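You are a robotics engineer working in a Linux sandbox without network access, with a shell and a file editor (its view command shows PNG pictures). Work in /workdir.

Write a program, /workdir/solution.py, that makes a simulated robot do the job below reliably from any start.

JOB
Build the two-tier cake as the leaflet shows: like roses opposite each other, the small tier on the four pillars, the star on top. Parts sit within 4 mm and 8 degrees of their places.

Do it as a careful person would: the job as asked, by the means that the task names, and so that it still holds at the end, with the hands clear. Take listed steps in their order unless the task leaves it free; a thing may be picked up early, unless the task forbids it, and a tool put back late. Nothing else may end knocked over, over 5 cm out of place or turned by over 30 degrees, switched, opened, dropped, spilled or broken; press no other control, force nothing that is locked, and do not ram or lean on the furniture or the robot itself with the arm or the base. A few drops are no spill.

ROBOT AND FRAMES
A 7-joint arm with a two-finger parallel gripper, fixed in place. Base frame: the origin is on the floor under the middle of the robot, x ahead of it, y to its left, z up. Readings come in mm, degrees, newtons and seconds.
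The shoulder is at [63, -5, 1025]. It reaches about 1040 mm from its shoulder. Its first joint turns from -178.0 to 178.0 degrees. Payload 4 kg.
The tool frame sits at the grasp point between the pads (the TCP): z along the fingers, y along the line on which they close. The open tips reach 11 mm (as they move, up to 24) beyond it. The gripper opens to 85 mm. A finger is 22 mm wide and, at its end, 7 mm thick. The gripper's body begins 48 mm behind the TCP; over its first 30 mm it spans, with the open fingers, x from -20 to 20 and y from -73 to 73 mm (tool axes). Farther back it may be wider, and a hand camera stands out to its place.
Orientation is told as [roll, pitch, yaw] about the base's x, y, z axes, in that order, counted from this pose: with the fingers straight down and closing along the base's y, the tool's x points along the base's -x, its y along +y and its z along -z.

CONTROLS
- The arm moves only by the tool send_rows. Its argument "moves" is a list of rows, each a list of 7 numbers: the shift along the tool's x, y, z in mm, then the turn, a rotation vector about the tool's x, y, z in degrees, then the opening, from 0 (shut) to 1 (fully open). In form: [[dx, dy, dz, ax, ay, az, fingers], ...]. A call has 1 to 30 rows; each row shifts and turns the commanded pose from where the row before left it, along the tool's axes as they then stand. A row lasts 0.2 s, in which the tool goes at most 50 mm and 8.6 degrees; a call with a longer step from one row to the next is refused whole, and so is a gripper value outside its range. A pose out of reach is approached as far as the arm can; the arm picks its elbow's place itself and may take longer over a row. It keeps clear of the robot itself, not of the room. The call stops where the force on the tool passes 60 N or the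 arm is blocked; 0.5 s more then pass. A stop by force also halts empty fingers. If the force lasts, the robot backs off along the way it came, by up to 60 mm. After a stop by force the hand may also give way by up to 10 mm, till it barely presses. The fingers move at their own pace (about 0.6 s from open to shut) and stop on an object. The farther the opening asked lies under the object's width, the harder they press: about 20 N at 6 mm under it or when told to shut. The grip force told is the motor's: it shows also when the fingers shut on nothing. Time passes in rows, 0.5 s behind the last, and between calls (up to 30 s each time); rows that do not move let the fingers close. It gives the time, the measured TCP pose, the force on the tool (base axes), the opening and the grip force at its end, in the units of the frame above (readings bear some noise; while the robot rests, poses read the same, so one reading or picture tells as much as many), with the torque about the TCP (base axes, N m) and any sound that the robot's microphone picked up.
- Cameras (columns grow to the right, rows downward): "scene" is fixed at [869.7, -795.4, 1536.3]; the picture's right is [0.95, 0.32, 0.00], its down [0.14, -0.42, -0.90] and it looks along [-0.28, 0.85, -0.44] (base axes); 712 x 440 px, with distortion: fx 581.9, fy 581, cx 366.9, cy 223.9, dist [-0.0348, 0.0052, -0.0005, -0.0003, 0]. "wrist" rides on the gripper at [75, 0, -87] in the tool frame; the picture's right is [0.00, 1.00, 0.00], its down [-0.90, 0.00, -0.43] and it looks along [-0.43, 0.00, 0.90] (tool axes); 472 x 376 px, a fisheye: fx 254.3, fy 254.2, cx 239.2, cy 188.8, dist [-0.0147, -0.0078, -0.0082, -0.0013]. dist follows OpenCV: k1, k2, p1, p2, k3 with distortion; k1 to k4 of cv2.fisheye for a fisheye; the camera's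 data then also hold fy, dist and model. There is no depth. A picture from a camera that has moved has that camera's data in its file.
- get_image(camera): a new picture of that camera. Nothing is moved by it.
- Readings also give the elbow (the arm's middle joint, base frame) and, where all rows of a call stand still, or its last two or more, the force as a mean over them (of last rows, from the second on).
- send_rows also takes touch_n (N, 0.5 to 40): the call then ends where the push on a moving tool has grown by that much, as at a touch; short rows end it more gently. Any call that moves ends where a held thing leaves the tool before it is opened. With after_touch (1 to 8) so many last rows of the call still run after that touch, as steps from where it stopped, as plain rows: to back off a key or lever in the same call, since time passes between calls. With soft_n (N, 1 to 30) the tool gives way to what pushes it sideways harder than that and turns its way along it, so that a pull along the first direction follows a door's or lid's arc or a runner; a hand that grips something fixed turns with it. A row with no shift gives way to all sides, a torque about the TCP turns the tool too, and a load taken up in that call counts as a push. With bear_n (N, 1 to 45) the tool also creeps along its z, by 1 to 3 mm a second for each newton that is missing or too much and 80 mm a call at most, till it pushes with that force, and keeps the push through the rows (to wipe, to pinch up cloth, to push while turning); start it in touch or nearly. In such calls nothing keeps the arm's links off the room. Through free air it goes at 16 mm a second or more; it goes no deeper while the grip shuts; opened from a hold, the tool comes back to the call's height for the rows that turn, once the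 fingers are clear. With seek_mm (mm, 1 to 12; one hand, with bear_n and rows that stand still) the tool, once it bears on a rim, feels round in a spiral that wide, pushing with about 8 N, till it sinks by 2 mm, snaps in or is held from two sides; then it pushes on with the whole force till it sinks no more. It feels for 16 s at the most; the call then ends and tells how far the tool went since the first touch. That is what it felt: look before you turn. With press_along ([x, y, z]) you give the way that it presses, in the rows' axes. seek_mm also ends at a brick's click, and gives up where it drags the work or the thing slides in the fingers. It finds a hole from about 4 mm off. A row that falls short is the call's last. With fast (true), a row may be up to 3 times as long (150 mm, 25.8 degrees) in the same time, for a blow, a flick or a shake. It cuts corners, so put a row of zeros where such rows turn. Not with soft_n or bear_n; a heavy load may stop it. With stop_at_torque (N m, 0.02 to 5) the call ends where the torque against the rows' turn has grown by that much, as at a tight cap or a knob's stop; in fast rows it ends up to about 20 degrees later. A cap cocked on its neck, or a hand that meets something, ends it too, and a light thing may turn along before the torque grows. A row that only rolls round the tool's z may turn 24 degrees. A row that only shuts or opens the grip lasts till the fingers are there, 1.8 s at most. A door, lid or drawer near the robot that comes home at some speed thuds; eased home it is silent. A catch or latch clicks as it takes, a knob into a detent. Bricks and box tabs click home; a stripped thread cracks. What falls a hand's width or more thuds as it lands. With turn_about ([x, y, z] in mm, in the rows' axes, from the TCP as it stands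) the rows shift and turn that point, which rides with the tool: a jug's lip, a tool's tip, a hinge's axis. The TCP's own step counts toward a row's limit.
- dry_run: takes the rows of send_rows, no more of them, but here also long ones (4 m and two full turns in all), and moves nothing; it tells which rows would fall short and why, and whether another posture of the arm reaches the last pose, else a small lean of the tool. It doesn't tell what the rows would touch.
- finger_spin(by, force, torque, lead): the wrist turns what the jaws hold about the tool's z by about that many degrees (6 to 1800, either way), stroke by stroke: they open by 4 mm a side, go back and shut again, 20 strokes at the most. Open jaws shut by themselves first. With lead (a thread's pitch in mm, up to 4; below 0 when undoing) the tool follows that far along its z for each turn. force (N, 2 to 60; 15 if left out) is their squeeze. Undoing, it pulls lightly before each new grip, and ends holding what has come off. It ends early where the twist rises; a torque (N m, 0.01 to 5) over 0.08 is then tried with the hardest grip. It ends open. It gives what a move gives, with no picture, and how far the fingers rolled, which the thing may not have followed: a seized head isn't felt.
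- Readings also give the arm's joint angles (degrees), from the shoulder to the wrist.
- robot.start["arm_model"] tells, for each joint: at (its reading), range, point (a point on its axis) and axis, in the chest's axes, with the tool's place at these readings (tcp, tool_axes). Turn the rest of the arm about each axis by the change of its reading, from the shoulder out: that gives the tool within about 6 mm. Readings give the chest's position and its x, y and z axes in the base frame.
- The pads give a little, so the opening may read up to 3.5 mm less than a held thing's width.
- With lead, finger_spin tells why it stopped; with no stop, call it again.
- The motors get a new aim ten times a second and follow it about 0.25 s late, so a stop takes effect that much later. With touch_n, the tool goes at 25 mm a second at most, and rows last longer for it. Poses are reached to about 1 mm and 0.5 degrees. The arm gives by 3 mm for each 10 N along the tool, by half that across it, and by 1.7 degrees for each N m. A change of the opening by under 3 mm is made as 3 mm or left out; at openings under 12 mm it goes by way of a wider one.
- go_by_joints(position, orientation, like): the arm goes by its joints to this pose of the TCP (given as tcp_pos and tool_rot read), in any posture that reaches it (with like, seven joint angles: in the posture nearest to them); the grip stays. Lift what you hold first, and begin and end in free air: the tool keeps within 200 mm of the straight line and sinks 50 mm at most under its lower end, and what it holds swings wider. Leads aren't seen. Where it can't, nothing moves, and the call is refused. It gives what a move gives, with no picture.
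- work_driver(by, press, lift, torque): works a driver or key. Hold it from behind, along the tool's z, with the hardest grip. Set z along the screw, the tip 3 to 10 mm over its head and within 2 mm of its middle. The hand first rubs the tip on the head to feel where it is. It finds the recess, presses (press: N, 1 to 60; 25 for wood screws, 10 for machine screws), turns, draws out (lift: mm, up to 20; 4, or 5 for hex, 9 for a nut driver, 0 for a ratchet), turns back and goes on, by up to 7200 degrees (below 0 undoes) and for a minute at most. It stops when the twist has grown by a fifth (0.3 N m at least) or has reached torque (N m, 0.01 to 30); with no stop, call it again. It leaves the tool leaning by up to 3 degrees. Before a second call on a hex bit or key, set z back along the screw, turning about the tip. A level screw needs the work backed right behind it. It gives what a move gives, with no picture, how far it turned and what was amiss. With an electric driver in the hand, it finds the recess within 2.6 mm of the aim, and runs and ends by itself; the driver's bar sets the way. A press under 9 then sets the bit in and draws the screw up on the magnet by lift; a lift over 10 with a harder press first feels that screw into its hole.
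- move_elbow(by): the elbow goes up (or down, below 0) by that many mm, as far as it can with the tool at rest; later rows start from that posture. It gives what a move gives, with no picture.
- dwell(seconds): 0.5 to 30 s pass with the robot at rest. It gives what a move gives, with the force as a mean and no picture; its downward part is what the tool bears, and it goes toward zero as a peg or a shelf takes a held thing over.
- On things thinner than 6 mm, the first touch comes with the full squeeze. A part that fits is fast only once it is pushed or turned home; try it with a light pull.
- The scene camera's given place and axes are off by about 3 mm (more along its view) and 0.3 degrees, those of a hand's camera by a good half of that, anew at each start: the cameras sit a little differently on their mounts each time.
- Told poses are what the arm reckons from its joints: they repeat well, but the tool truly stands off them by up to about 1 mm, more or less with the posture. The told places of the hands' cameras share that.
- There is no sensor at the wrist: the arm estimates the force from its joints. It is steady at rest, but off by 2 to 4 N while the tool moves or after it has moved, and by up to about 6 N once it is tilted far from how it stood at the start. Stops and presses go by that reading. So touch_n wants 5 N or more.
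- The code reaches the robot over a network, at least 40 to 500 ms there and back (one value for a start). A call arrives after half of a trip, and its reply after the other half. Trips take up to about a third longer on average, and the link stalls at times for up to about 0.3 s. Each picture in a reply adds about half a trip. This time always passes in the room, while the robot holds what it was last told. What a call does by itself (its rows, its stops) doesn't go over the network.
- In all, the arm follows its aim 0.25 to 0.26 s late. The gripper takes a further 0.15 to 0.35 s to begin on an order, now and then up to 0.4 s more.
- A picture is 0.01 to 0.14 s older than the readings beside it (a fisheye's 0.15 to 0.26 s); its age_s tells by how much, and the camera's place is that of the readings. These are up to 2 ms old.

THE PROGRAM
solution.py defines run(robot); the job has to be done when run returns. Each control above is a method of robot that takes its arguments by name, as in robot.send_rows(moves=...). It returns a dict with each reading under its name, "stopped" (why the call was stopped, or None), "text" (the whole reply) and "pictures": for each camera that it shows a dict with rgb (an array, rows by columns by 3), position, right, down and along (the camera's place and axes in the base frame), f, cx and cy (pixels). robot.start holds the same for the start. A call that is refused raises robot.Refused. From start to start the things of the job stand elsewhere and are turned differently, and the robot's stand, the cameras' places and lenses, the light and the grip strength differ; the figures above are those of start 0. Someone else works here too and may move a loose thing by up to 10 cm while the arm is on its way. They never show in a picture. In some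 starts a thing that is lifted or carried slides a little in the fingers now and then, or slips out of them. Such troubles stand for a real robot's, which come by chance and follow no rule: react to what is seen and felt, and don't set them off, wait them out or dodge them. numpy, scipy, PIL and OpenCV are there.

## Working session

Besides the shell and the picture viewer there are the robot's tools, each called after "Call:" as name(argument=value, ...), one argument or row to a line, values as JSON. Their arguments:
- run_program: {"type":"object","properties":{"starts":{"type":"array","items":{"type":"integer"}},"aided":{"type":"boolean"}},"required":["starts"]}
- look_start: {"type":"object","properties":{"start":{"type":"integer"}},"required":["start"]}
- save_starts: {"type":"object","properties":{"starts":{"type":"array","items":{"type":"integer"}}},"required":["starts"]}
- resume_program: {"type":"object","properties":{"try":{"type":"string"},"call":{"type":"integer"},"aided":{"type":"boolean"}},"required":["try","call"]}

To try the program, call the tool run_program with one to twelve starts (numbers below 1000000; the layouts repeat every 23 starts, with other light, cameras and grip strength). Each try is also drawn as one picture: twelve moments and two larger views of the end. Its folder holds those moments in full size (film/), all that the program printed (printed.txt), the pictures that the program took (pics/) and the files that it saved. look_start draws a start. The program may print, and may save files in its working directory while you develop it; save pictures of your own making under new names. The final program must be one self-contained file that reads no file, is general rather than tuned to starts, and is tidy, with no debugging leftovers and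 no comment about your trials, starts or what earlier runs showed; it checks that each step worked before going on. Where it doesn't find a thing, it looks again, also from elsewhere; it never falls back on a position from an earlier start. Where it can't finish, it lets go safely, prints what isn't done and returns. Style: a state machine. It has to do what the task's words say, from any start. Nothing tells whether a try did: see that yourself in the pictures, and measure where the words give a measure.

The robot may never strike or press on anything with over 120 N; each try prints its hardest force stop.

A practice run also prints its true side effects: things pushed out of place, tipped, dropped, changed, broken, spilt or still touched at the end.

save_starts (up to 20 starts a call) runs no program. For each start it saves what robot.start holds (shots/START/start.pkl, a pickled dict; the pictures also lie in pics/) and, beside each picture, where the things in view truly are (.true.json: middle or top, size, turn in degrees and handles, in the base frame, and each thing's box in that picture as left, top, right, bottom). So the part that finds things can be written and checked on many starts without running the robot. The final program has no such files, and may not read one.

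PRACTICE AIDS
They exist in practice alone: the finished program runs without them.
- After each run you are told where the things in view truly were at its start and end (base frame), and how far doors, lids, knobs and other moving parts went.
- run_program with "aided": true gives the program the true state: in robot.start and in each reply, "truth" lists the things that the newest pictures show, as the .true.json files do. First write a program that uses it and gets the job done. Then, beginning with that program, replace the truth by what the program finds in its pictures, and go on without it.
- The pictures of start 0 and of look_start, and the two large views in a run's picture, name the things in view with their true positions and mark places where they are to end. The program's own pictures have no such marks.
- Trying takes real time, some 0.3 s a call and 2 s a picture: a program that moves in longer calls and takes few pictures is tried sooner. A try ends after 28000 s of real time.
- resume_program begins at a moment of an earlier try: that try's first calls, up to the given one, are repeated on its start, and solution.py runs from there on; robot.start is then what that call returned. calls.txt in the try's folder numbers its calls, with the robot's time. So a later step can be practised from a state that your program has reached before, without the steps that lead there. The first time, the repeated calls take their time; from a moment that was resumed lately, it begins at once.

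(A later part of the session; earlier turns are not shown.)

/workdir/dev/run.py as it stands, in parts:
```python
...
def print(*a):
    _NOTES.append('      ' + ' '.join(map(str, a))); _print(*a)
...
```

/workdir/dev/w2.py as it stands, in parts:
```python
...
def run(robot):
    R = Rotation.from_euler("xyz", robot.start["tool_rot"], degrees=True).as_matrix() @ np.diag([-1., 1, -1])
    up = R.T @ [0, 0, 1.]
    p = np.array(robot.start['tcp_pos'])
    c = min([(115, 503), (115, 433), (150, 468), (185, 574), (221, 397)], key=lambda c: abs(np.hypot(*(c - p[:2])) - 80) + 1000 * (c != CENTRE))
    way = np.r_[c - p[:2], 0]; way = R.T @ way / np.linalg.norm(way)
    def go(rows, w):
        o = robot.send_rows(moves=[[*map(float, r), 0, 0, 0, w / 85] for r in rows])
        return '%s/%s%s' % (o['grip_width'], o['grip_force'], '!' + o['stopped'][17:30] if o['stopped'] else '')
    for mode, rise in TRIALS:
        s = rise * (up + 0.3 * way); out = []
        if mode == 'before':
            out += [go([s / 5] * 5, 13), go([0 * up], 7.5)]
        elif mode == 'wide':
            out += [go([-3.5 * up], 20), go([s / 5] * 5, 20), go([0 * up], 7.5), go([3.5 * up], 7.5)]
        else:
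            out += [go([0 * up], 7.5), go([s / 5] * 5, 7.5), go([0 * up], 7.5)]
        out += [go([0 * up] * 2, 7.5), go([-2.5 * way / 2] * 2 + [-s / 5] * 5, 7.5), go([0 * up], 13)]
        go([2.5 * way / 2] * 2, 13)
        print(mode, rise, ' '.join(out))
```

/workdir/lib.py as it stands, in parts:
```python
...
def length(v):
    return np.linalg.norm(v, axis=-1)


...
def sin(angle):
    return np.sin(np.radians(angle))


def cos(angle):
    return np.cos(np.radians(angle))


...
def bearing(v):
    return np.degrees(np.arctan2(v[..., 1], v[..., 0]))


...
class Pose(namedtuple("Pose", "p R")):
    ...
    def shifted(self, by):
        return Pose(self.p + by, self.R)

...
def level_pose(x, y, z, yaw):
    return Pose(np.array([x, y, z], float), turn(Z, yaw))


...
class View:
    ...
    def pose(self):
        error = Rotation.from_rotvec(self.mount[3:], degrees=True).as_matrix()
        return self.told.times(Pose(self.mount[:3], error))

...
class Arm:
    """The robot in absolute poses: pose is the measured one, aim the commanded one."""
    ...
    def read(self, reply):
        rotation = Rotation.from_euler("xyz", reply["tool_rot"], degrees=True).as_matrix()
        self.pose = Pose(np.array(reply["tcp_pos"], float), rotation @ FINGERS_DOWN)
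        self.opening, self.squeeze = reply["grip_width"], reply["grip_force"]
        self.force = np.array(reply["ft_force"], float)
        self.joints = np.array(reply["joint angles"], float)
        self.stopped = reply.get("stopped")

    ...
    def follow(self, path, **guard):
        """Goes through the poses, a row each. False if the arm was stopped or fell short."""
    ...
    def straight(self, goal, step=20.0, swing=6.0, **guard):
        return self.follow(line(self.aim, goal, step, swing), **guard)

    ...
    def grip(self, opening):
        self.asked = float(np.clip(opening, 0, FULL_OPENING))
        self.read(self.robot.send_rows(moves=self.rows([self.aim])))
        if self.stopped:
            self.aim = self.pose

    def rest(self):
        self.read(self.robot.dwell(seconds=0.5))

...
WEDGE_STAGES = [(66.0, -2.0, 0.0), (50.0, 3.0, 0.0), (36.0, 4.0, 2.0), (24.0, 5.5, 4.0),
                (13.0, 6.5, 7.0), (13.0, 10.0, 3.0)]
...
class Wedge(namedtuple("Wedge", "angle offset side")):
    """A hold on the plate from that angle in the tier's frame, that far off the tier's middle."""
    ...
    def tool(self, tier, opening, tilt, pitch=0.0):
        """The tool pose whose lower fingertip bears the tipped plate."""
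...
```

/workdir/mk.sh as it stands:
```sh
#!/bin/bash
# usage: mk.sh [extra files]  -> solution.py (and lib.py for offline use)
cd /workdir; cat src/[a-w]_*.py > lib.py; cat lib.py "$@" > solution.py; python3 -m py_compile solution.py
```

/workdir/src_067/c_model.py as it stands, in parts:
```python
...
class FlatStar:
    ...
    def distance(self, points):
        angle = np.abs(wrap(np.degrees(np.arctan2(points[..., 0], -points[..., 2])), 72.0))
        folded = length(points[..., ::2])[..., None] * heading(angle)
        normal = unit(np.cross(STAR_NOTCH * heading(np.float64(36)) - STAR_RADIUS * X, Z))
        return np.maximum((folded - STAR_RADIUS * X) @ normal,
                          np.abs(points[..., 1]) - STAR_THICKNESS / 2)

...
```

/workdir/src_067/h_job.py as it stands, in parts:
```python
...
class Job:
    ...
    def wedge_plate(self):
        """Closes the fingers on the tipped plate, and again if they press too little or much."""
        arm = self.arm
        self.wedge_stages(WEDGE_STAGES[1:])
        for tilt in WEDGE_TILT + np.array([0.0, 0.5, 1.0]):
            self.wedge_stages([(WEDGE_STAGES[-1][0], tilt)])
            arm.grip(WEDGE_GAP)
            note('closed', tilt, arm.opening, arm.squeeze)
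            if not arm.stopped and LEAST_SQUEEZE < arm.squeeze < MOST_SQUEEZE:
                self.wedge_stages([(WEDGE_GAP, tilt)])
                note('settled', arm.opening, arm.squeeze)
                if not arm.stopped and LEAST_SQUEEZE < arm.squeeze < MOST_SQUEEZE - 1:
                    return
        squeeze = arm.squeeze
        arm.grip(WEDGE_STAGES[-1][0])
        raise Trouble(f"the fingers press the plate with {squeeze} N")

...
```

```bash
cd /workdir && for r in 054_start51 055_start65 056_start54 057_start63 058_start60 059_start63 060_start54 061_start51 062_start51 063_start51 064_start51 065_start51; do echo "== $r"; cut -c1-260 runs/$r/printed.txt | head -30; done
```

```text
== 054_start51
5.5 6.8/10.5 6.8/10.2 6.8/10.7 6.8/10.4 6.8/10.9 6.8/10.3 12.8/0.6
5.5 6.4/11.1 6.4/10.5 6.4/10.5 6.4/10.5 6.4/10.8 6.4/10.9 13.6/0.6
5.5 8.8/7.9 8.4/7.1 9.7/10.1 9.7/10.2 9.9/10.8 8.4/7.1 13.6/1.2
== 055_start65
5.5 4.4/11.3 4.4/11.7 4.4/11.6 4.4/11.5 4.4/11.5 4.4/11.2 13.1/0.8
5.5 4.4/12.4 4.4/11.7 4.4/11.4 4.4/12.2 4.4/11.3 4.4/11.9 13.1/0.9
5.5 4.0/13.4 4.0/14.0 4.0/13.5 4.0/14.3 4.0/13.8 4.0/13.1 13.1/0.6
== 056_start54
5.5 8.4/9.0 2.8/23.9 2.8/24.1 2.8/23.6 2.8/23.8 2.8/24.0 13.2/0.7
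5.5 2.8/23.6 2.8/24.1 2.8/24.4 2.8/24.6 2.8/24.4 2.8/24.3 13.2/0.0
5.5 2.8/26.0 2.8/25.6 2.8/25.2 2.8/25.5 2.8/25.7 2.8/26.0 13.2/0.5
== 057_start63
5.5 6.9/20.6 3.2/24.2 2.8/24.1 2.8/23.2 2.8/23.5 2.8/24.0 13.2/0.2
5.5 2.8/20.4 2.8/20.1 2.8/19.6 2.8/19.8 2.8/20.1 2.8/19.8 13.2/0.7
5.5 2.8/21.1 2.8/21.2 2.8/21.1 2.8/21.0 2.8/20.9 2.8/20.8 13.2/0.1
== 058_start60
5.5 7.7/11.8 7.0/10.4 7.0/10.5 7.0/10.2 7.0/10.2 7.0/10.3 13.1/0.4
5.5 9.0/8.1 8.3/7.7 9.6/9.8 9.6/10.2 9.6/10.4 8.3/7.6 13.4/0.9
5.5 7.7/11.7 7.7/11.7 7.7/12.5 7.7/12.1 7.7/11.3 7.7/12.2 13.4/0.5
== 059_start63
6.4 4.3/11.0 4.3/11.2 4.3/11.4 4.3/10.5 4.3/10.9 4.3/11.6 13.2/0.2
6.4 4.3/16.2 4.1/15.3 4.1/15.7 4.1/15.9 4.1/15.2 4.1/15.3 13.2/0.9
6.4 3.6/17.4 3.6/17.0 3.6/17.3 3.6/17.4 3.6/17.0 3.6/16.9 13.2/0.8
== 060_start54
6.4 8.4/9.0 8.4/9.3 8.4/9.0 8.4/9.1 8.4/9.6 8.4/9.7 13.2/0.3
6.4 8.8/7.0 8.4/6.3 9.2/9.2 9.2/8.8 3.6/12.5 3.6/12.4 13.2/1.1
6.4 8.0/7.9 8.0/7.2 8.8/10.6 8.8/9.8 9.2/10.8 8.0/7.4 13.2/0.5
== 061_start51
6.4 6.8/10.4 6.8/10.2 6.8/10.7 6.8/10.4 6.8/10.6 6.8/10.9 12.8/0.6
6.4 8.8/6.4 8.4/6.5 9.9/10.0 9.9/9.6 10.3/9.2 8.4/6.0 13.6/0.2
6.4 7.3/11.7 7.3/12.3 7.3/12.1 7.3/12.2 7.3/12.1 7.3/12.4 13.2/0.2
== 062_start51
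before 9 13.6/1.0 10.3/8.4 9.9/8.0 8.4/3.6 13.6/0.7
before 9 13.6/0.9 9.9/6.8 9.9/5.4 8.4/2.3 13.2/0.5
after 9 8.4/4.0 9.7/6.4 9.7/5.9 9.7/5.9 7.9/3.3 13.2/1.1
before 6 13.2/0.9 7.9/12.6 7.9/12.2 7.3/10.8 12.8/0.6
wide 6 20.0/0.4 20.0/0.1 8.4/0.5 8.4/1.1 7.9/2.4 7.3/0.4 13.2/0.0
before 9 13.2/0.3 7.7/1.9 7.7/1.3 6.8/0.1 13.2/0.3
after 12 8.4/0.2 8.4/0.3 8.4/0.5 8.4/0.5 8.4/0.2 13.6/0.1
before 0 13.6/0.4 7.3/0.1 7.3/0.0 7.3/0.0 13.2/0.1
== 063_start51
offset of the program's tier [-0.7 -0.3 -0.5] 0.2
50.8/0.8 t2 s1.3 r53.6
(50.0, 3.0, 0.0) 50.8/0.5 t2 s1.3 r53.6 > 50.8/0.8 t2 s-0.5 r53.8
(36.0, 4.0, 2.0) 36.7/0.4 t6 s0.8 r53.5 > 36.7/0.7 t3 s-0.0 r53.6
(24.0, 5.5, 4.0) 24.4/0.5 t7 s0.4 r53.3 > 24.4/0.7 t5 s0.4 r53.5
(13.0, 6.5, 7.0) 13.6/0.9 t8 s-0.1 r53.0 > 13.6/0.5 t6 s-0.1 r53.3
(13.0, 10.0, 3.0) 13.6/0.5 t9 s0.8 r53.5
(13, 13, 0) 13.6/0.6 t11 s1.7 r54.4
wait 13.6/0.6 t11 s1.7 r54.4
close 9.2/5.5 t13 s0.9 r53.8
wait 9.2/5.5 t13 s1.8 r54.7
(13, 13, 0) 13.2/0.4 t11 s1.7 r54.5 > 13.2/0.1 t11 s1.7 r54.4
close 7.7/9.8 t10 s2.6 r55.2
(13, 13, 0) 13.6/0.8 t12 s2.6 r55.4 > 13.6/0.5 t12 s2.6 r55.4
(13, 9, 0) 13.6/0.4 t8 s2.2 r55.4
(13.0, 6.5, 7.0) 13.2/0.5 t6 s2.2 r55.5
(24.0, 5.5, 4.0) 24.9/0.9 t4 s1.8 r55.6 > 24.9/0.5 t5 s2.6 r56.1
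(36.0, 4.0, 2.0) 36.1/0.2 t2 s2.7 r56.8 > 36.1/0.2 t4 s1.8 r55.4
(50.0, 3.0, 0.0) 50.4/0.8 t0 s1.8 r57.1 > 50.4/1.3 t3 s3.1 r57.4
(66.0, -2.0, 0.0) 66.4/0.1 t0 s1.8 r59.0 > 66.4/0.0 t0 s1.8 r55.1
== 064_start51
offset of the program's tier [-0.7 -0.3 -0.5] 0.2
50.8/0.8 t2 s1.3 r53.6
close 9.2/5.0 t13 s0.9 r54.1
close 9.7/6.2 t14 s2.7 r55.1
close 9.9/4.9 t15 s4.0 r56.4
(66.0, -2.0, 0.0) 66.0/0.1 t0 s4.5 r63.7
== 065_start51
off [10.  6. -0.]
('grip', 11, 13) 9.2/3.6 6.8/11.7 8.8/2.2
('grip', 13, 13) 9.2/6.1 9.2/4.7 9.2/2.6
('grip', 15, 13) 9.9/4.7 9.7/7.3 9.2/3.7
('grip', 13, 18) 9.7/12.1 9.7/4.5 8.8/11.1
('rise', 12, 13) 9.9/5.8 9.2/5.6 7.7/12.4
('still', 13, 13) 9.2/3.3 7.9/11.5 8.4/4.6
('two', 13, 13.7) 7.9/9.8 9.2/3.9 8.8/2.1
[2, 0, 0, 3, 1, 0, 0, 0, 1, 0, 0, 1, 2, 1, 2, 0, 3, 5, 3, 4, 6, 12]
```

```bash
cd /workdir && cat dev/run.py dev/hooks.py dev/skip.py; ls runs/067_start88 runs/066_start51 | head -60; sed -n 1,5p runs/067_start88/calls.txt; wc -l runs/067_start88/calls.txt; cat mv.py
```

```text
import time as _time, traceback as _tb
_SKIP = globals().get('_SKIP', ())
def _wrap(name):
    f = getattr(Job, name)
    def g(self):
        t = _time.process_time(); c = _STATE['call']; n = len(_LOG); r = None
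        try:
            r = f(self); return r
        finally:
            l = self.load; x = ''
            if l is not None: x = 'hold %s ax %s w %s' % (l.hold.p, l.hold.axis.round(2).tolist(), self.arm.opening)
            if name in ('find',) and self.target in self.parts: p = self.parts[self.target].pose; x = '%s tilt %.0f' % (self.bench.local(p.p), angle_between(p.axis, -Z))
            _NOTES.append('%s/%s c%d v%d-%d cpu%.0f t%s %s' % (self.step.name if self.step else '', name, c, n, len(_LOG), _time.process_time() - t, (_STATE.get('last') or {}).get('time_s'), x))
    setattr(Job, name, g)
_NOTES = []
for _s in State:
    if hasattr(Job, _s.name.lower()): _wrap(_s.name.lower())
_print = print
def print(*a):
    _NOTES.append('      ' + ' '.join(map(str, a))); _print(*a)
def note(*a): _NOTES.append('      ' + ' '.join(map(str, a)))
def run(robot):
    job = Job(_Spy(robot)); _STATE['job'] = job
    for s in _SKIP: STEPS.remove([x for x in STEPS if x.name == s][0])
    try: job.run()
    except Exception: print(_tb.format_exc()[-1500:])
    finally:
        _save(); open('notes.txt', 'w').write('\n'.join(_NOTES) + '\n')
        _pk.dump(dict(cake=job.cake and tuple(job.cake), bench=job.bench and tuple(job.bench), tier=job.tier and tuple(job.tier), mount=job.arm.mount), open('job.pkl', 'wb'))


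# ===== development hooks =====
import pickle as _pk
np.set_printoptions(precision=1, suppress=True, linewidth=200)
_LOG = []
_STATE = {'call': 0, 'truth': None, 'tag': ''}
class _Spy:
    def __init__(s, robot): s._r = robot; s.start = robot.start; s.Refused = robot.Refused
    def __getattr__(s, name):
        f = getattr(s._r, name)
        def call(**k):
            _STATE['call'] += 1
            o = f(**k)
            if 'truth' in o: _STATE['truth'] = o['truth']
            if name == 'dry_run':
                if 'fall short' in o['text']: note('   dry:', o['text'][:260])
            elif name != 'get_image':
                _STATE['last'] = {a: b for a, b in o.items() if a not in ('pictures', 'truth')}
                _CALLS.append('%d %s n=%s %s t=%s p=%s r=%s F=%s T=%s w=%s g=%s j=%s %s %s' % (_STATE['call'], name, len(k.get('moves', [])), {a: b for a, b in k.items() if a != 'moves'}, o.get('time_s'), o.get('tcp_pos'), o.get('tool_rot'), o.get('ft_force'), o.get('ft_torque'), o.get('grip_width'), o.get('grip_force'), o.get('joint angles'), o.get('stopped'), [l for l in o['text'].split('\n') if l.split(':')[0] not in _STD]))
                extra = [l for l in o['text'].split('\n') if l.split(':')[0] not in _STD and 'joints allow' not in l and 'mean force' not in l and 'stops so far' not in l and not l.startswith('stopped')]
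                if o.get('stopped') or extra: print('   call', _STATE['call'], (o.get('stopped') or '')[:70], extra, o.get('ft_force'))
            return o
        return call
_CALLS = []
_STD = ('time_s', 'tcp_pos', 'tool_rot', 'ft_force', 'ft_torque', 'grip_width', 'grip_force', 'joint angles', 'elbow', 'chest position', 'chest axes')
_look = Arm.look
def _spy_look(self):
    v = _look(self)
    import inspect
    v.tag = _STATE['tag'] or '/'.join(f.function for f in inspect.stack()[1:4][::-1])
    v.n = len(_LOG)
    _LOG.append(dict(tag=v.tag, call=_STATE['call'], rgb=v.rgb.astype(np.uint8), told=tuple(v.told), tool=tuple(v.tool), opening=v.opening, focal=v.focal, centre=v.centre, lens=v.lens, mount=self.mount.copy(), truth=_STATE['truth'], last=_STATE.get('last'), hold=(lambda l: l and tuple(l.hold))(getattr(_STATE.get('job'),'load',None)), step=(lambda x: x and x.name)(getattr(_STATE.get('job'),'step',None))))
    return v
Arm.look = _spy_look
def _save():
    for i in range(0, len(_LOG), 60): _pk.dump(_LOG[i:i + 60], open('views%02d.pkl' % (i // 60), 'wb'))
    open('moves.txt', 'w').write('\n'.join(_CALLS))
_SKIP=("back pink rose","left yellow rose","right yellow rose","front pink rose")
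runs/066_start51:
calls.txt
film
film.png
job.pkl
moves.txt
notes.txt
pics
printed.txt
solution.py
views00.pkl

runs/067_start88:
calls.txt
film
film.png
pics
printed.txt
solution.py
1 0.1 s dry_run
2 5.2 s send_rows
3 6.3 s dwell
4 6.4 s get_image
5 7.2 s dry_run
808 runs/067_start88/calls.txt
import sys,re,glob
d=glob.glob('runs/%s*'%sys.argv[1])[0]; a,b=int(sys.argv[2]),int(sys.argv[3])
for l in open(d+'/moves.txt'):
    n=int(l.split()[0])
    if a<=n<=b:
        l=re.sub(r' j=\[[^\]]*\]','',l); l=re.sub(r"\['mean force.*",'',l).replace('send_rows ','').replace('{} ','').replace(', ',',')
        if len(sys.argv)<5: l=re.sub(r' T=\[[^\]]*\]','',l)
        print(l.strip()[:175])
```

```bash
cd /workdir && grep -h -A12 'Wedge(' runs/05[1-3]_*/printed.txt runs/066_*/printed.txt | grep -E 'Wedge\(|closed|settled|hold|small tier:' | cut -c1-140 | head -150
```

```text
(no output)
```

```bash
cd /workdir && for d in runs/05[1-3]_* runs/066_*; do echo "== $d"; grep -E 'Wedge\(|closed|settled|  hold |small tier:|tier off|push rim' $d/notes.txt | sed -e 's/Wedge(angle=//; s/np.float64//g; s/the fingers press the plate with//' | cut -c1-90 | tr -s ' ' | tr '\n' '|' | cut -c1-1100; echo; done
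```

```text
== runs/051_start46
 (324.0), offset=-19, side=1) False -41| closed 13.0 7.1 10.4| settled 7.1 10.0| hold [253.7 513.4 955.9] 10.0 0.56 9.3 7.1| hold [ 468.4 383.4 1043.5] 10.6 0.52 10.0 7.6| hold [ 471.2 380.3 1036.5] 10.6 0.51 10.8 7.6|

== runs/051_start49
 (237.0), offset=-19, side=1) True -49| closed 13.0 5.7 9.3| settled 6.0 9.1| hold [158.9 541.8 959.3] 6.6 0.47 9.2 6.0| hold [ 335.3 370.1 1047.1] 6.4 0.51 9.5 6.0| hold [ 335. 368.2 1029.9] 6.5 0.49 9.2 6.0|

== runs/051_start50
 (330.0), offset=-19, side=1) False -47| closed 13.0 9.1 6.4| closed 14.5 4.8 9.9| settled 4.8 9.2| hold [219.1 403.2 966.4] 3.0 0.52 9.8 5.1| hold [ 457.6 272.9 1050.7] 4.8 0.51 10.4 5.6| hold [ 459.2 266. 1029.6] 4.9 0.48 9.9 5.6|

== runs/051_start52
 (318.0), offset=-27, side=1) False -41| closed 13.0 8.7 7.1| closed 14.5 6.8 11.8| settled 6.8 12.3| hold [253.3 513.4 957.9] 11.1 0.54 12.3 7.2| hold [ 452.9 388.7 1042.2] 11.5 0.5 12.3 7.2| hold [ 454.9 383.8 1036.4] 11.7 0.5 12.3 7.2|

== runs/051_start53
 (342.0), offset=53, side=1) False -38| closed 13.0 8.9 2.4| closed 14.5 6.3 10.4| settled 6.7 10.2| hold [187.8 443. 957.8] 8.7 0.52 10.5 6.7| hold [ 393.2 292.2 1034.6] 9.8 0.54 11.5 6.7| hold [ 392. 289.3 1034.3] 10.0 0.55 11.0 6.7|

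== runs/051_start58
 (327.0), offset=-19, side=1) False -44| closed 13.0 9.1 7.5| closed 14.5 7.2 11.2| settled 7.2 10.5| hold [253.1 511.9 957.4] 10.3 0.59 11.4 7.2| hold [ 474.5 397.7 1043.4] 10.8 0.55 11.3 7.2| hold [ 477. 395.8 1035.6] 10.8 0.55 10.9 7.2|

== runs/051_start60
 (228.0), offset=-27, side=1) True -48| closed 13.0 9.3 4.6| closed 14.5 9.6 5.3| closed 16.0 9.0 9.7| settled 8.3 9.5| hold [161.9 471.4 951.2] 17.0 0.55 10.7 9.3| hold [ 350.7 335.6 1047.4] 17.5 0.53 10.6 9.3| hold [ 352.9 334.8 1043.3] 17.4 0.55 10.6 9.3|

== runs/051_start61
 (222.0), offset=27, side=1) True -32| closed 13.0 9.2 3.8| closed 14.5 8.5 11.9| settled 8.2 10.6| hold [160.8 463.3 950.4] 16.3 0.55 11.6 8.5| hold [ 377.2 334. 1045.5] 17.5 0.56 12.0 8.8| hold [ 375.9 334.9 1043.9] 17.5 0.56 11.2 8.8|

== runs/051_start67

== runs/051_start68
 (318.0), offset=-27, side=1) False -58| closed 13.0 9.1 6.9| closed 14.5 9.4 8.0| settled 8.8 5.6| closed 16.0 8.8 13.6| settled 8.4 11.9| hold [251.4 515.3 957.2] 14.6 0.59 11.5 8.4| hold [ 463.7 366.1 1047.9] 14.3 0.54 12.2 8.4| hold [ 462.5 367. 1041.2] 14.5 0.53 11.9 8.4|

== runs/052_start113
 (327.0), offset=-19, side=1) False -48| closed 13.0 5.9 11.4| settled 6.2 10.6| hold [253.8 511.8 959.7] 8.0 0.52 10.5 6.2| hold [ 479.7 394.3 1047. ] 8.0 0.51 11.3 6.2| hold [ 481.6 390.2 1033.1] 8.0 0.5 11.5 6.2|

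== runs/052_start67
 (324.0), offset=-19, side=1) False -49| closed 13.0 8.9 5.3| closed 14.5 5.9 10.8| settled 5.9 10.8| hold [253.3 513.3 960.8] 8.3 0.49 10.7 6.5| hold [ 433.4 457.3 1042.5] 12.1 0.49 13.1 6.8| hold [ 435.2 451. 1037.3] 12.3 0.5 12.3 6.8|

== runs/052_start90
 (327.0), offset=-19, side=1) False -48| closed 13.0 9.0 7.3| closed 14.5 3.8 11.5| settled 4.5 11.0| hold [253.2 510. 968.8] 1.8 0.6 11.8 4.5| hold [ 478.8 393. 1055.1] 1.7 0.53 12.1 4.5| hold [ 480.9 386.3 1024.4] 1.9 0.54 11.5 4.5|

== runs/053_start47
 (237.0), offset=-19, side=1) True -45| closed 13.0 6.6 10.5| settled 6.6 10.0| hold [123.7 576.6 957. ] 10.1 0.57 10.3 6.6| hold [ 312.5 406.4 1043.8] 10.3 0.53 10.7 7.3| hold [ 313.2 406.8 1031.5] 13.7 0.54 12.1 7.7|

== runs/053_start48
 (279.0), offset=11, side=-1) False 40| (330.0), offset=45, side=1) False -50| closed 13.0 6.1 10.1| settled 6.1 10.3| hold [187.4 579.6 961.2] 5.7 0.57 10.4 6.1| hold [ 392.6 420.4 1041.8] 6.5 0.53 10.2 6.1| hold [ 393.2 422. 1031.3] 6.7 0.53 9.5 6.1|

== runs/053_start51
 (222.0), offset=-36, side=1) True -39| closed 13.0 9.2 5.5| closed 14.5 9.7 6.5| closed 16.0 9.9 6.2| small tier: 6.2 N| (225.0), offset=-27, side=1) True -39| closed 13.0 8.8 5.1| closed 14.5 9.2 6.1| closed 16.0 9.2 6.2| small tier: 6.2 N| (225.0), offset=-27, side=1) True -39| closed 13.0 7.9 1.1| closed 14.5 7.9 3.7| closed 16.0 7.9 0.4| small tier: 0.4 N| (225.0), offset=-27, side=1) True -39| closed 13.0 14.7 20.8| closed 14.5 12.1 12.0| settled 15.2 19.6| closed 16.0 11.2 9.8| settled 11.2 8.4| small tier: 8.4 N| (225.0), offset=-36, side=1) True -39| closed 13.0 15.2 19.4| closed 14.5 12.1 10.0| settled 16.1 18.8| closed 16.0 11.7 10.3| settled 15.6 18.2| small tier: 18.2 N| (225.0), offset=-36, side=1) True -39| small tier: the fingers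 met something| (225.0), offset=-36, side=1) True -39| small tier: the fingers met something| (225.0), offset=-36, side=1) True -39| small tier: the fingers met something| (225.0), offset=-36, side=1) True -39| small tier: the fingers met something| (225.0), offset=-36, side=1) True -39| small tier: the fingers met something| (225.0), offset=-

== runs/053_start54
 (339.0), offset=53, side=1) False -45| small tier: the small tier has moved| (339.0), offset=53, side=1) False -45| closed 13.0 3.2 10.7| settled 3.6 11.5| hold [225.1 405. 961.3] 4.7 0.49 11.1 3.6| hold [ 415.7 226.6 1043.8] 2.8 0.53 11.3 3.6| hold [ 413.2 224.4 1025.8] 2.2 0.56 11.0 3.6|

== runs/053_start55
 (234.0), offset=-19, side=1) True -51| closed 13.0 4.4 12.0| settled 4.4 11.8| hold [154.5 469.9 966.9] 2.0 0.54 11.2 4.4| hold [ 380. 344.5 1055.1] 1.9 0.58 12.4 4.4| hold [ 376.4 343.4 1025.5] 1.9 0.58 11.9 4.4|

== runs/053_start56
 (333.0), offset=-11, side=1) False -44| closed 13.0 6.0 8.6| settled 6.0 8.7| hold [114.4 580.5 959.9] 6.4 0.52 8.8 6.0| hold [ 342.1 462.1 1050.8] 6.8 0.52 9.0 6.4| hold [ 343.4 459.5 1030.9] 6.8 0.51 9.2 6.4|

== runs/053_start57
 (228.0), offset=-27, side=-1) True -43| closed 13.0 6.8 9.7| settled 6.8 9.2| hold [ 85.4 470.2 956.7] 8.0 0.48 9.9 6.8| hold [ 289.7 341. 1043.7] 8.8 0.49 10.0 6.8| hold [ 288.4 338.4 1034. ] 8.7 0.52 9.7 6.8|

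== runs/053_start59
 (339.0), offset=53, side=1) False -38| closed 13.0 10.1 5.5| closed 14.5 7.9 11.7| settled 7.6 10.0| hold [190. 511.1 956.6] 10.5 0.53 9.8 7.6| hold [ 387.1 337.3 1033.4] 11.4 0.54 10.5 7.6| hold [ 385.4 336.4 1036. ] 11.4 0.55 9.9 7.6|

== runs/053_start62
 (330.0), offset=-11, side=1) False -42| closed 13.0 9.3 5.0| closed 14.5 6.1 10.2| settled 6.1 10.0| hold [219. 475.5 962.9] 6.1 0.52 9.5 6.1| hold [ 443.8 339.7 1050.4] 6.8 0.51 10.2 6.1| hold [ 446. 337. 1032.] 7.0 0.5 9.9 6.1|

== runs/053_start63
 (276.0), offset=-3, side=-1) False 40| (276.0), offset=-3, side=1) False 40| (279.0), offset=19, side=-1) False 40| (279.0), offset=19, side=1) False 40| (330.0), offset=45, side=1) False -50| closed 13.0 4.3 10.9| settled 4.3 10.3| hold [185.7 577.7 965.3] 1.0 0.49 10.6 4.3| hold [ 381.7 443. 1045. ] 1.5 0.47 10.8 4.3| hold [ 380.8 443.1 1024.3] 1.0 0.42 10.7 4.3|

== runs/053_start64
 (339.0), offset=53, side=1) False -43| closed 13.0 6.7 9.9| settled 6.7 9.1| hold [224.9 473.9 958.3] 8.4 0.52 9.5 6.7| hold [ 428.4 341.2 1037.7] 9.3 0.59 9.6 7.1| hold [ 427.4 341.5 1034.8] 9.4 0.6 9.3 7.1|

== runs/053_start65
 (222.0), offset=27, side=1) True -42| closed 13.0 9.1 5.5| closed 14.5 9.1 8.4| settled 8.4 1.9| closed 16.0 8.7 5.9| small tier: 5.9 N| (222.0), offset=27, side=1) True -42| closed 13.0 6.1 11.4| settled 6.5 10.9| hold [131.7 426.8 956.3] 9.2 0.58 11.0 6.5| hold [ 322.1 308.1 1043.2] 9.4 0.6 11.5 6.5| hold [ 319.3 308.3 1034.6] 9.4 0.59 11.8 6.5|

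== runs/066_start51
 tier off [0. 0. 0.] -45| (222.0), offset=-36, side=1) True -39| closed 13.0 7.9 11.5| closed 13.5 9.2 3.8| closed 14.0 9.2 5.1| small tier: 5.1 N| tier off [ 4.3 1.5 -0. ] -47| push rim [ 4.3 1.5 -0. ]| tier off [-1. -0.7 -0. ] -46| (222.0), offset=-36, side=1) True -39| closed 13.0 9.2 5.4| closed 13.5 9.2 5.1| closed 14.0 8.4 12.1| settled 7.9 10.8| hold [122.6 505.8 952.6] 13.5 0.56 10.4 7.9| hold [ 323.5 352.6 1045.5] 13.7 0.52 11.2 7.9| hold [ 325. 353.6 1039.2] 13.7 0.53 10.7 7.9|

== runs/066_start54
 tier off [0. 0. 0.] -45| (339.0), offset=53, side=1) False -45| closed 13.0 9.6 6.3| closed 13.5 9.6 9.2| closed 14.0 9.6 9.6| small tier: 9.6 N| tier off [ 5.3 4.7 -0. ] -44| push rim [ 5.3 4.7 -0. ]| tier off [-0.5 -0.4 -0. ] -43| (336.0), offset=53, side=1) False -45| closed 13.0 9.2 7.8| closed 13.5 5.6 9.1| settled 5.6 9.3| hold [223.5 403.7 961.6] 4.9 0.55 9.4 5.6| hold [ 417.3 227.8 1039.7] 6.4 0.52 9.8 6.0| hold [ 413.2 226.9 1029.3] 6.7 0.5 10.1 6.0| push rim [1.1 3.1 6.4]|

== runs/066_start63
 tier off [0. 0. 0.] -45| (279.0), offset=11, side=-1) False 40| (279.0), offset=11, side=1) False 40| (282.0), offset=27, side=-1) False 40| (282.0), offset=27, side=1) False 40| (330.0), offset=45, side=1) False -50| closed 13.0 9.2 5.2| closed 13.5 8.8 8.6| closed 14.0 6.0 10.5| small tier: 10.5 N| tier off [3.2 7.1 0. ] -44| push rim [3.2 7.1 0. ]| small tier: the plate's rim can not be reached| tier off [3.2 7. 0. ] -44| (276.0), offset=-3, side=-1) False 40| (276.0), offset=-3, side=1) False 40| closed 13.0 6.0 8.9| settled 6.4 8.8| hold [194.6 589.2 955.7] 9.7 0.51 10.4 6.9| small tier: the arm did not arrive over the pillars| tier off [ 9.6 15.4 -0. ] -44| push rim [ 9.6 15.4 -0. ]| small tier: the plate's rim can not be reached| tier off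 [ 9.5 15.4 0. ] -44| (246.0), offset=53, side=-1) False -50| closed 13.0 5.2 9.8| settled 5.2 10.0| hold [197.9 582.9 959.6] 5.2 0.47 10.0 5.2| hold [ 386.6 437. 1040.4] 5.2 0.51 10.5 5.6| hold [ 384.4 439. 1030.8] 4.2 0.54 10.5 5.6|
```

```bash
cd /workdir && cat runs/067_start71/printed.txt; for s in 71 88; do echo == $s; awk '{c=$4; sub("send_rows","s",c); sub("get_image","I",c); sub("dwell","w",c); sub("dry_run","d",c); sub("go_by_joints","J",c); sub("move_elbow","E",c); if (c=="J"||c=="I"||NR%10==0) printf " [%s]%s", $1, c; else printf "%s", c}' runs/067_start$s/calls.txt | grep -oE '\[[0-9]+\]J.*' | cut -c1-1500; done
```

```text
right yellow rose: the part is not where it was
right yellow rose: the part does not go into its hole
small tier: the fingers press the plate with 3.9 N
small tier: the fingers press the plate with 4.7 N
small tier: the fingers press the plate with 3.2 N
small tier: the fingers press the plate with 4.1 N
small tier: the fingers press the plate with 3.4 N
small tier: the fingers press the plate with 3.3 N
small tier: the fingers press the plate with 4.1 N
The cake is built.
== 71
[407]Jds [410]ds [412]Jds [415]J [416]Jdsd [420]w [421]Issssssss [430]ssssssssss [440]swssssssss [450]ssss [454]Jsdsw [459]I [460]dsw [463]Idsw [467]Isd [470]sssssdsw [478]Id [480]sw [482]Idsw [486]Isds [490]Jdsdw [495]Issss [500]ssssssssss [510]ssssswssss [520]ssssssss [528]Js [530]dsw [533]Idsw [537]Ids [540]w [541]Isdsssssd [550]sw [552]Idsw [556]Idsw [560]Isds [564]Jdsdw [569]I [570]ssssssssss [580]sssssssssw [590]ssssssssss [600]ss [602]Jsdsw [607]Ids [610]w [611]Idsw [615]Isdsw [620]Idsw [624]Idsw [628]Is [630]ds [632]Jdsdw [637]Iss [640]ssssssssss [650]ssssssswss [660]ssssssssss [670]Jsdsw [675]Idsw [679]I [680]dsw [683]Isdssss [690]sdsw [694]Idsw [698]Id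 [700]sw [702]Isds [706]Jdsd [710]s [711]Jds [714]J [715]Jdsds [720]Jds [723]J [724]Jdsdw [729]I [730]ssssssssss [740]sssssssssw [750]ssssssssss [760]ss [762]Jsdsw [767]Ids [770]w [771]Idsw [775]Isdss [780]sssdsw [786]Idsw [790]Idsw [794]Isds [798]Jd [800]sdw [803]Issssss [810]ssssssssss [820]ssswssssss [830]ssssss [836]Jsds [840]w [841]Idsw [845]Idsw [849]I [850]sdsssssdsw [860]Idsw [864]Idsw [868]Is [870]ds [872]J [873]Jdsdw [878]Is [880]ssssssssss [890]ssssssssws [900]ssssssssss [910]s [911]Jsdsw [916]Idsw [920]Idsw [924]Isdsss [930]ssdsw [935]Idsw [939]I [940]dsw [943]Isds [947]J [948]Jd [950]sds [953]Jds [956]J [957]Jds [960]dw [962]Isssssss [970]ssssssssss [980]w [981]Idsw [985]Isw [988]Is [990]ssssssss [998]Js [1000]dsw [1003]Idsw [1007]Ids [1010]w [1011]Issdsw [1017]Iss [1020]ssdsw [1025]Issw [1029]I [1030]sds
== 88
[405]J [406]J [407]J [408]J [409]J [410]J [411]J [412]Jdsdw [417]Iss [420]ssssssssss [430]ssssssssws [440]ssssssssss [450]s [451]J [452]Jds [455]J [456]J [457]J [458]Js [460]dsw [463]Idsw [467]Ids [470]w [471]Iwsdsw [477]Ids [480]w [481]Idsw [485]Isds [489]J [490]J [491]J [492]J [493]Jdsdsds [500]dsdw [504]Isssss [510]ssssssssss [520]ssssswssss [530]ssssssss [538]J [539]J [540]J [541]J [542]J [543]J [544]Jsdsw [549]I [550]dsw [553]Idsw [557]Iws [560]dsw [563]Idsw [567]Ids [570]w [571]Isds [575]J [576]J [577]J [578]J [579]J [580]J [581]J [582]Jdsdw [587]Iss [590]ssssssssss [600]ssssssswss [610]ssssssssss [620]J [621]J [622]J [623]J [624]J [625]J [626]Jsds [630]w [631]Idsw [635]Idsw [639]I [640]dsw [643]Idsw [647]Ids [650]w [651]Idsw [655]Iwsds [660]w [661]Idsw [665]Idsw [669]I [670]dsw [673]Idsw [677]Ids [680]w [681]Idsw [685]Iwsds [690]w [691]Idsw [695]Idsw [699]I [700]dsw [703]Idsw [707]Ids [710]w [711]Idsw [715]Iwsds [720]w [721]Idsw [725]Idsw [729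]I [730]dsw [733]Idsw [737]Ids [740]w [741]Idsw [745]Iwsds [750]w [751]Idsw [755]Idsw [759]I [760]dsw [763]Idsw [767]Ids [770]w [771]Idsw [775]Iwsds [780]w [781]Idsw [785]Idsw [789]I [790]dsw [793]Idsw [797]Ids [800]w [801]Idsw [805]Iwds
```

```bash
cd /workdir && sed -n 419,445p runs/067_start71/calls.txt | tr '\n' ';'; echo; sed -n 415,440p runs/067_start88/calls.txt | tr '\n' ';'; echo; grep -n "def finger_tip" -A12 src/c_model.py; grep -n "def hand_spheres" -A32 src/c_model.py; grep -n "def fit_outline" -A45 src/f_parts.py src/e_see.py | cut -d- -f3- | head -70
```

```text
419 694.2 s dry_run;420 695.3 s dwell;421 695.4 s get_image;422 699.7 s send_rows;423 700.9 s send_rows;424 702.1 s send_rows;425 703.4 s send_rows;426 705.0 s send_rows;427 706.2 s send_rows;428 707.4 s send_rows;429 708.6 s send_rows;430 710.0 s send_rows;431 711.6 s send_rows;432 713.2 s send_rows;433 714.2 s send_rows;434 715.5 s send_rows;435 716.5 s send_rows;436 717.7 s send_rows;437 719.0 s send_rows;438 720.0 s send_rows;439 721.2 s send_rows;440 722.5 s send_rows;441 723.6 s dwell;442 725.6 s send_rows;443 727.9 s send_rows;444 728.9 s send_rows;445 730.3 s send_rows;
415 661.9 s dry_run;416 663.1 s dwell;417 663.2 s get_image;418 666.5 s send_rows;419 667.7 s send_rows;420 669.0 s send_rows;421 670.2 s send_rows;422 671.8 s send_rows;423 673.0 s send_rows;424 674.5 s send_rows;425 675.7 s send_rows;426 677.1 s send_rows;427 678.8 s send_rows;428 680.4 s send_rows;429 681.8 s send_rows;430 682.9 s send_rows;431 683.9 s send_rows;432 685.4 s send_rows;433 686.6 s send_rows;434 687.6 s send_rows;435 689.1 s send_rows;436 690.5 s send_rows;437 691.8 s send_rows;438 692.9 s dwell;439 694.9 s send_rows;440 697.4 s send_rows;
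4:def finger_tip(opening):
5-    """How far the fingertips reach beyond the TCP."""
6-    return np.sqrt(57.0 ** 2 - (opening / 2 - 5.5) ** 2) - 32.0
7-
8-
9-def finger_sections(opening):
10-    """The links of the finger at +y: (half width along x, outline in y and z)."""
11-    pad, tip = opening / 2, finger_tip(opening)
12-    elbow = (np.interp(opening, [0, 40, 85], [63, 68, 73]),
13-             np.interp(opening, [0, 40, 85], [-59, -75, -90]))
14-    return [
15-        (11.0, [(pad, tip), (pad + 7, tip), (pad + 7, tip - 38), (pad, tip - 38)]),
16-        (8.5, [(pad + 7, tip - 7), (pad + 13.5, tip - 7), (pad + 13.5, tip - 38),
34:def hand_spheres(opening):
35-    """Rows of x, y, z and radius that cover the hand, its cameras and the last link."""
36-    spheres = []
37-    for (half, outline), side in itertools.product(finger_sections(opening), (-1, 1)):
38-        for a, b in zip(outline, outline[1:] + outline[:1]):
39-            count = int(np.ceil(length(np.subtract(b, a)) / (9 if half < 12 else 14)))
40-            spheres += [(x, side * y, z, 0) for y, z in np.linspace(a, b, count, endpoint=False)
41-                        for x in (-half, 0, half)]
42-    spheres += [(0, y, -68, 21) for y in (-20, 0, 20)]
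43-    spheres += [(0, 0, z, 39) for z in range(-105, -170, -16)]
44-    spheres += [(0, 0, z, 47) for z in range(-190, -330, -24)]
45-    spheres += [(x, y, z, 1) for x in (-56, -43, -30) for y in (-17, 0, 17)
46-                for z in (-80, -93, -106, -120)]
47-    spheres += [(80, y, -100, 21) for y in (-8, 8)] + [(52, 0, -118, 14)]
48-    spheres += [(x, y, -150, 20) for x in (45, 62) for y in (-30, -10, 10, 30)]
49-    return np.array(spheres, float)
50-
51-
52-class Box:
53-    def __init__(self, frame, xs, ys, zs):
54-        spans = np.array([xs, ys, zs], float)
55-        self.frame = Pose(frame.apply(spans.mean(1)), frame.R)
56-        self.half = np.abs(spans[:, 1] - spans[:, 0]) / 2
57-
58-    def distance(self, points):
59-        beyond = np.abs(self.frame.local(points)) - self.half
60-        return length(np.maximum(beyond, 0)) + np.minimum(beyond.max(-1), 0)
61-
62-
63-class Cylinder:
64-    def __init__(self, point, axis, radius, start, end):
65-        self.middle = point + axis * (start + end) / 2
66-        self.axis, self.radius, self.half = axis, radius, abs(end - start) / 2
src/f_parts.py:324:def fit_outline(views, shape, guess, doubt, pinch=None, floor=0.0):
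    """The pose near the guess at which the shape's edges show best, and how well they do.

    doubt tells how far off the guess may be along its axes and about them. pinch is the pose of
    a tool that holds a soft thing: it gives along the tool's y. What is under floor is hidden."""
    pivot = Pose(np.zeros(3) if pinch is None else guess.local(pinch.apply(24 * Z)), np.eye(3))
    doubt = np.r_[doubt, 1e-3 if pinch is None else 4.0]

    def posed(change):
        return guess.times(moved(pivot, change)).times(pivot.inverse())

    def placed(points, change):
        points = posed(change).apply(points)
        if pinch is None:
            return points
        across = pinch.R[:, 1] * np.sign(pinch.R[2, 1])
        across = unit(across + posed(change).axis)
        return points - (0.19 + change[6] / 100) * np.outer((points - pinch.p) @ across, across)

    random, change, steps = np.random.default_rng(0), np.zeros(7), np.arange(-80, 81) / 4
    for spread in (1.0, 0.5, 0.2):
        strengths, slopes = [], []
        for view in views:
            points, ways = outline(posed(change).local(view.eye), shape)
            shown = view.sees(placed(points, change)) & (placed(points, change)[:, 2] > floor)
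            points, ways = points[shown], ways[shown]
            if len(points) < 20:
                continue
            pixels = view.project(placed(points, change))
            tangents = unit(view.project(placed(points + 0.1 * ways, change)) - pixels)
            normals = tangents[:, ::-1] * [1, -1]
            crossings = pixels[:, None] + steps[:, None] * normals[:, None]
            strengths.append(edge_strength(view, crossings, normals))
            nudged = [view.project(placed(points, change + step)) for step in np.eye(7) * 0.1]
            slopes.append(dot(nudged - pixels, normals).T / 0.1)
        if not strengths:
            return guess, 0.0
        strengths, slopes, centre = np.vstack(strengths), np.vstack(slopes), change
        trials = np.vstack([centre, centre + spread * doubt * random.normal(size=(12000, 7))])
        for _ in range(12):
            columns = np.clip(((trials - centre) @ slopes.T - steps[0]) * 4, 0, len(steps) - 1)
            scores = strengths[np.arange(len(slopes)), columns.round().astype(int)].mean(1)
            order = np.argsort(0.003 * ((trials / doubt) ** 2).sum(1) - scores)
            change, score, best = trials[order[0]], scores[order[0]], trials[order[:60]]
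            mates = random.integers(len(best), size=(3, 1200))
            trials = np.vstack([best, best[mates[0]] + 0.4 * (best[mates[1]] - best[mates[2]])])
```

```bash
cd /workdir && cat > dev/w6.py <<'EOF'

def run(robot):
    arm = Arm.__new__(Arm); arm.robot = robot; arm.read(robot.start); arm.aim = arm.pose; arm.asked = 66.
    def raw():
        t = robot.get_image(camera='wrist')['truth']; t = t['things'] if isinstance(t, dict) else t
        return [x for x in t if 'small' in x['name']][0]
    t = raw(); tier0 = level_pose(*t['centre'][:2], 894.5, 0)
    fwd = arm.pose.axis; left = np.cross(Z, fwd)
    off = (arm.pose.p - tier0.p) @ left
    wedge = Wedge(bearing(-fwd), min([o * s for o in (3, 11, 19, 27, 36, 45, 53) for s in (1, -1)], key=lambda o: abs(o - off)), np.sign(arm.pose.R[:, 0] @ left))
    way = wedge.way(tier0)
    print(wedge, round(off, 1), (arm.pose.p - wedge.tool(tier0, *WEDGE_STAGES[0]).shifted(-1.5 * way).p).round(1))
    tier0 = tier0.shifted((arm.pose.p - wedge.tool(tier0, *WEDGE_STAGES[0]).p)[2] * Z)
    def slid():
        t = raw(); tilt = t.get('tilt', 0)
        return (np.array(t['centre'], float) - (26 * sin(tilt) + 36 * (1 - cos(tilt))) * way - tier0.p) * [1, 1, 0]
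    def stage(tier, st):
        if st[0] != arm.asked: arm.grip(st[0])
        arm.straight(wedge.tool(tier, *st), step=2.5, swing=1.5)
    for st in WEDGE_STAGES[1:]: stage(tier0, st)
    res = {}; offs = []; s = np.zeros(3)
    for trial in TRIALS:
        tilt, pre, asked, mode = trial
        tier = tier0.shifted(s)
        arm.straight(wedge.tool(tier, 13., tilt), step=2.5, swing=1.5)
        if pre != arm.asked: arm.grip(pre)
        if mode == 'grip': arm.grip(asked)
        else: MODES[mode](arm, asked, way)
        first = arm.opening, arm.squeeze
        pull = -s - 1.5 * way
        arm.straight(arm.aim.shifted(pull * min(1, 6 / length(pull)) - 2 * Z), step=1.5)
        second = arm.opening, arm.squeeze
        arm.grip(13)
        s = slid(); offs.append(round(s @ way))
        res.setdefault(trial, []).append('%s/%.0f' % first + ('>%s/%.0f' % second if first[0] - second[0] > 1.2 else ''))
        if length(s) > 9: print('off', s); break
    for k, v in res.items(): print(k, ' '.join(v))
    print(offs)
EOF
./mk.sh; (cat lib.py; echo "TRIALS=[(13,13,7.5,'grip'),(15,13,7.5,'grip'),(13,24,7.5,'grip'),(15,24,7.5,'grip'),(13,36,7.5,'grip'),(17,13,7.5,'grip')]*8"; cat dev/w6.py) > solution.py
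```

```text
(no output)
```

Call:
resume_program(
  try="067_start71",
  call=422,
  aided=true,
)

```text
start 71: the program ran to its end; ended at 747 s after 43 calls; force stops 0; side effects: tc upper is still touched; picture: runs/068_start71/film.png
truly, at the start (base frame, mm): large cake tier middle [391.0, 418.0, 891.0], turned -50.0 degrees; small cake tier middle [185.0, 574.0, 921.0], turned -45.0 degrees; cake pillar middle [488.0, 272.0, 920.0], turned -45.0 degrees; pink sugar rose middle [634.0, 316.0, 863.0], turned -101.0 degrees; cake pillar middle [525.0, 235.0, 920.0], turned -45.0 degrees; pink sugar rose middle [759.0, 244.0, 863.0], turned -104.0 degrees; cake pillar middle [611.0, 151.0, 920.0], turned -45.0 degrees; yellow sugar rose middle [564.0, 66.0, 863.0], turned 29.0 degrees; cake pillar middle [646.0, 113.0, 920.0], turned -45.0 degrees; yellow sugar rose middle [587.0, 361.0, 859.0], turned -36.0 degrees; star topper middle [567.0, 191.0, 904.0], turned -45.0 degrees; fountain auger middle [663.0, 26.0, 928.0], turned -45.0 degrees; cake leaflet middle [667.0, 537.0, 983.0], turned -37.0 degrees
truly, at the end (base frame, mm): large cake tier middle [392.0, 418.0, 891.0], turned -49.0 degrees; small cake tier middle [190.0, 591.0, 928.0], turned -44.0 degrees; cake pillar middle [397.0, 484.0, 927.0], turned -25.0 degrees; pink sugar rose middle [451.0, 468.0, 926.0], turned -148.0 degrees; cake pillar middle [458.0, 413.0, 927.0], turned -22.0 degrees; pink sugar rose middle [333.0, 367.0, 926.0], turned -140.0 degrees; cake pillar middle [326.0, 423.0, 927.0], turned 50.0 degrees; yellow sugar rose middle [443.0, 359.0, 926.0], turned -68.0 degrees; cake pillar middle [386.0, 352.0, 927.0], turned -81.0 degrees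; yellow sugar rose middle [341.0, 477.0, 926.0], turned -167.0 degrees; star topper middle [567.0, 191.0, 904.0], turned -45.0 degrees; thumb nut middle [-32.0, 668.0, 745.0], turned 45.0 degrees; stamp frame middle [-46.0, 781.0, 755.0], turned 45.0 degrees
Wedge(angle=np.float64(-75.2), offset=45, side=np.float64(1.0)) 44.9 [1.1 0.  0.2]
off [ 1.87765986 10.33586996  0.        ]
(13, 13, 7.5, 'grip') 9.7/3
(15, 13, 7.5, 'grip') 9.9/7
(13, 24, 7.5, 'grip') 9.2/3
(15, 24, 7.5, 'grip') 8.7/10
(13, 36, 7.5, 'grip') 8.7/3
(17, 13, 7.5, 'grip') 9.2/5
[0, 1, 3, 4, 6, 10]
```

```bash
cd /workdir && python3 - <<'EOF'
s=open('dev/w6.py').read()
a=s.index("    for st in WEDGE_STAGES[1:]: stage(tier0, st)")
s=s[:a]+'''    res = {}; offs = []
    for trial in TRIALS:
        tilt, pre, asked, mode = trial
        s = slid(); offs.append(round(s @ way))
        if length(s) > 9: print('off', s); break
        tier = tier0.shifted(s)
        arm.straight(wedge.tool(tier, *WEDGE_STAGES[0]).shifted(-1.5 * way), step=2.5)
        for st in WEDGE_STAGES[1:]:
            if st[0] >= pre: stage(tier, st)
        arm.straight(wedge.tool(tier, 13., tilt), step=2.5, swing=1.5)
        if mode == 'grip': arm.grip(asked)
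        else: MODES[mode](arm, asked, way)
        first = arm.opening, arm.squeeze
        pull = -s - 3 * way
        arm.straight(arm.aim.shifted(pull), step=1.5)
        second = arm.opening, arm.squeeze
        for st in [(13, 9, 0)] + WEDGE_STAGES[-2::-1]: stage(tier.shifted(pull), st)
        res.setdefault(trial, []).append('%s/%.0f' % first + ('>%s/%.0f' % second if first[0] - second[0] > 1.2 else ''))
    for k, v in res.items(): print(k, ' '.join(v))
    print(offs)
'''
open('dev/w7.py','w').write(s)
EOF
(cat lib.py; echo "TRIALS=[(13,13,7.5,'grip'),(15,13,7.5,'grip'),(13,24,7.5,'grip'),(15,24,7.5,'grip'),(13,36,7.5,'grip'),(17,13,7.5,'grip')]*7"; cat dev/w7.py) > solution.py
```

```text
(no output)
```

Call:
resume_program(
  try="067_start71",
  call=422,
  aided=true,
)

```text
start 71: the program ran to its end; ended at 1901 s after 974 calls; force stops 0; side effects: none; picture: runs/069_start71/film.png
truly, at the start (base frame, mm): large cake tier middle [391.0, 418.0, 891.0], turned -50.0 degrees; small cake tier middle [185.0, 574.0, 921.0], turned -45.0 degrees; cake pillar middle [488.0, 272.0, 920.0], turned -45.0 degrees; pink sugar rose middle [634.0, 316.0, 863.0], turned -101.0 degrees; cake pillar middle [525.0, 235.0, 920.0], turned -45.0 degrees; pink sugar rose middle [759.0, 244.0, 863.0], turned -104.0 degrees; cake pillar middle [611.0, 151.0, 920.0], turned -45.0 degrees; yellow sugar rose middle [564.0, 66.0, 863.0], turned 29.0 degrees; cake pillar middle [646.0, 113.0, 920.0], turned -45.0 degrees; yellow sugar rose middle [587.0, 361.0, 859.0], turned -36.0 degrees; star topper middle [567.0, 191.0, 904.0], turned -45.0 degrees; fountain auger middle [663.0, 26.0, 928.0], turned -45.0 degrees; cake leaflet middle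 [667.0, 537.0, 983.0], turned -37.0 degrees
truly, at the end (base frame, mm): large cake tier middle [392.0, 418.0, 891.0], turned -49.0 degrees; small cake tier middle [186.0, 576.0, 921.0], turned 14.0 degrees; cake pillar middle [397.0, 484.0, 927.0], turned -25.0 degrees; pink sugar rose middle [451.0, 468.0, 926.0], turned -148.0 degrees; cake pillar middle [458.0, 413.0, 927.0], turned -22.0 degrees; pink sugar rose middle [333.0, 367.0, 926.0], turned -140.0 degrees; cake pillar middle [326.0, 423.0, 927.0], turned 50.0 degrees; yellow sugar rose middle [443.0, 359.0, 926.0], turned -68.0 degrees; cake pillar middle [386.0, 352.0, 927.0], turned -81.0 degrees; yellow sugar rose middle [341.0, 477.0, 926.0], turned -167.0 degrees; star topper middle [567.0, 191.0, 904.0], turned -45.0 degrees; thumb nut middle [-32.0, 668.0, 745.0], turned 45.0 degrees; stamp frame middle [-46.0, 781.0, 755.0], turned 45.0 degrees
Wedge(angle=np.float64(-75.2), offset=45, side=np.float64(1.0)) 44.9 [1.1 0.  0.2]
(13, 13, 7.5, 'grip') 9.7/4 9.7/11 9.9/9 9.7/5 9.9/6 9.9/9 9.7/4
(15, 13, 7.5, 'grip') 9.2/9 10.3/6 10.8/8 9.7/9 10.8/7 11.3/8 9.7/9
(13, 24, 7.5, 'grip') 9.7/5 9.7/9 10.3/7 9.9/4 9.7/8 9.7/9 9.7/10
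(15, 24, 7.5, 'grip') 10.3/6 10.8/6 9.9/6 9.9/10 10.3/9 8.7/10 10.3/7
(13, 36, 7.5, 'grip') 9.2/10 9.9/8 9.2/5 8.7/9 9.9/9 8.7/10 9.7/8
(17, 13, 7.5, 'grip') 10.8/10 11.3/8 10.3/9 11.3/7 11.5/8 10.3/9 11.3/8
[0, 0, 0, 1, 2, 0, 1, 1, 4, 1, 1, 0, 3, 2, 3, 1, 1, 2, 2, -1, 1, 0, 0, -1, 1, 0, 1, -1, 0, 0, 1, 1, 0, -5, 2, -1, 1, 0, 1, 0, 0, 1]
```

```bash
cd /workdir && python3 - <<'EOF'
s=open('dev/w7.py').read()
a=s.index("        first = arm.opening, arm.squeeze")
s=s[:a]+'''        out = []
        def rd(): out.append('%s/%.0f' % (arm.opening, arm.squeeze))
        rd(); arm.rest(); rd()
        low = arm.aim
        arm.straight(low.shifted(25 * Z), step=4.0); rd()
        arm.read(robot.dwell(seconds=4)); rd()
        t = raw(); d = slid() - s
        arm.follow([arm.aim.shifted(k * Z) for k in (4, 12, 24, 36, 44, 48, 44, 36, 24, 12, 4, 0)]); rd()
        out.append('t%s d%.0f' % (t.get('tilt'), d @ way))
        pull = -s - d - 2 * way
        arm.straight(low.shifted(pull), step=4.0); rd()
        for st in [(13, 9, 0)] + WEDGE_STAGES[-2::-1]: stage(tier.shifted(pull), st)
        print(trial[:3], offs[-1], ' '.join(out))
'''
open('dev/w8.py','w').write(s)
EOF
(cat lib.py; echo "TRIALS=[(13,13,7.5,'grip'),(13,13,7.5,'grip'),(13,13,6.5,'grip')]*8"; cat dev/w8.py) > solution.py
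```

```text
(no output)
```

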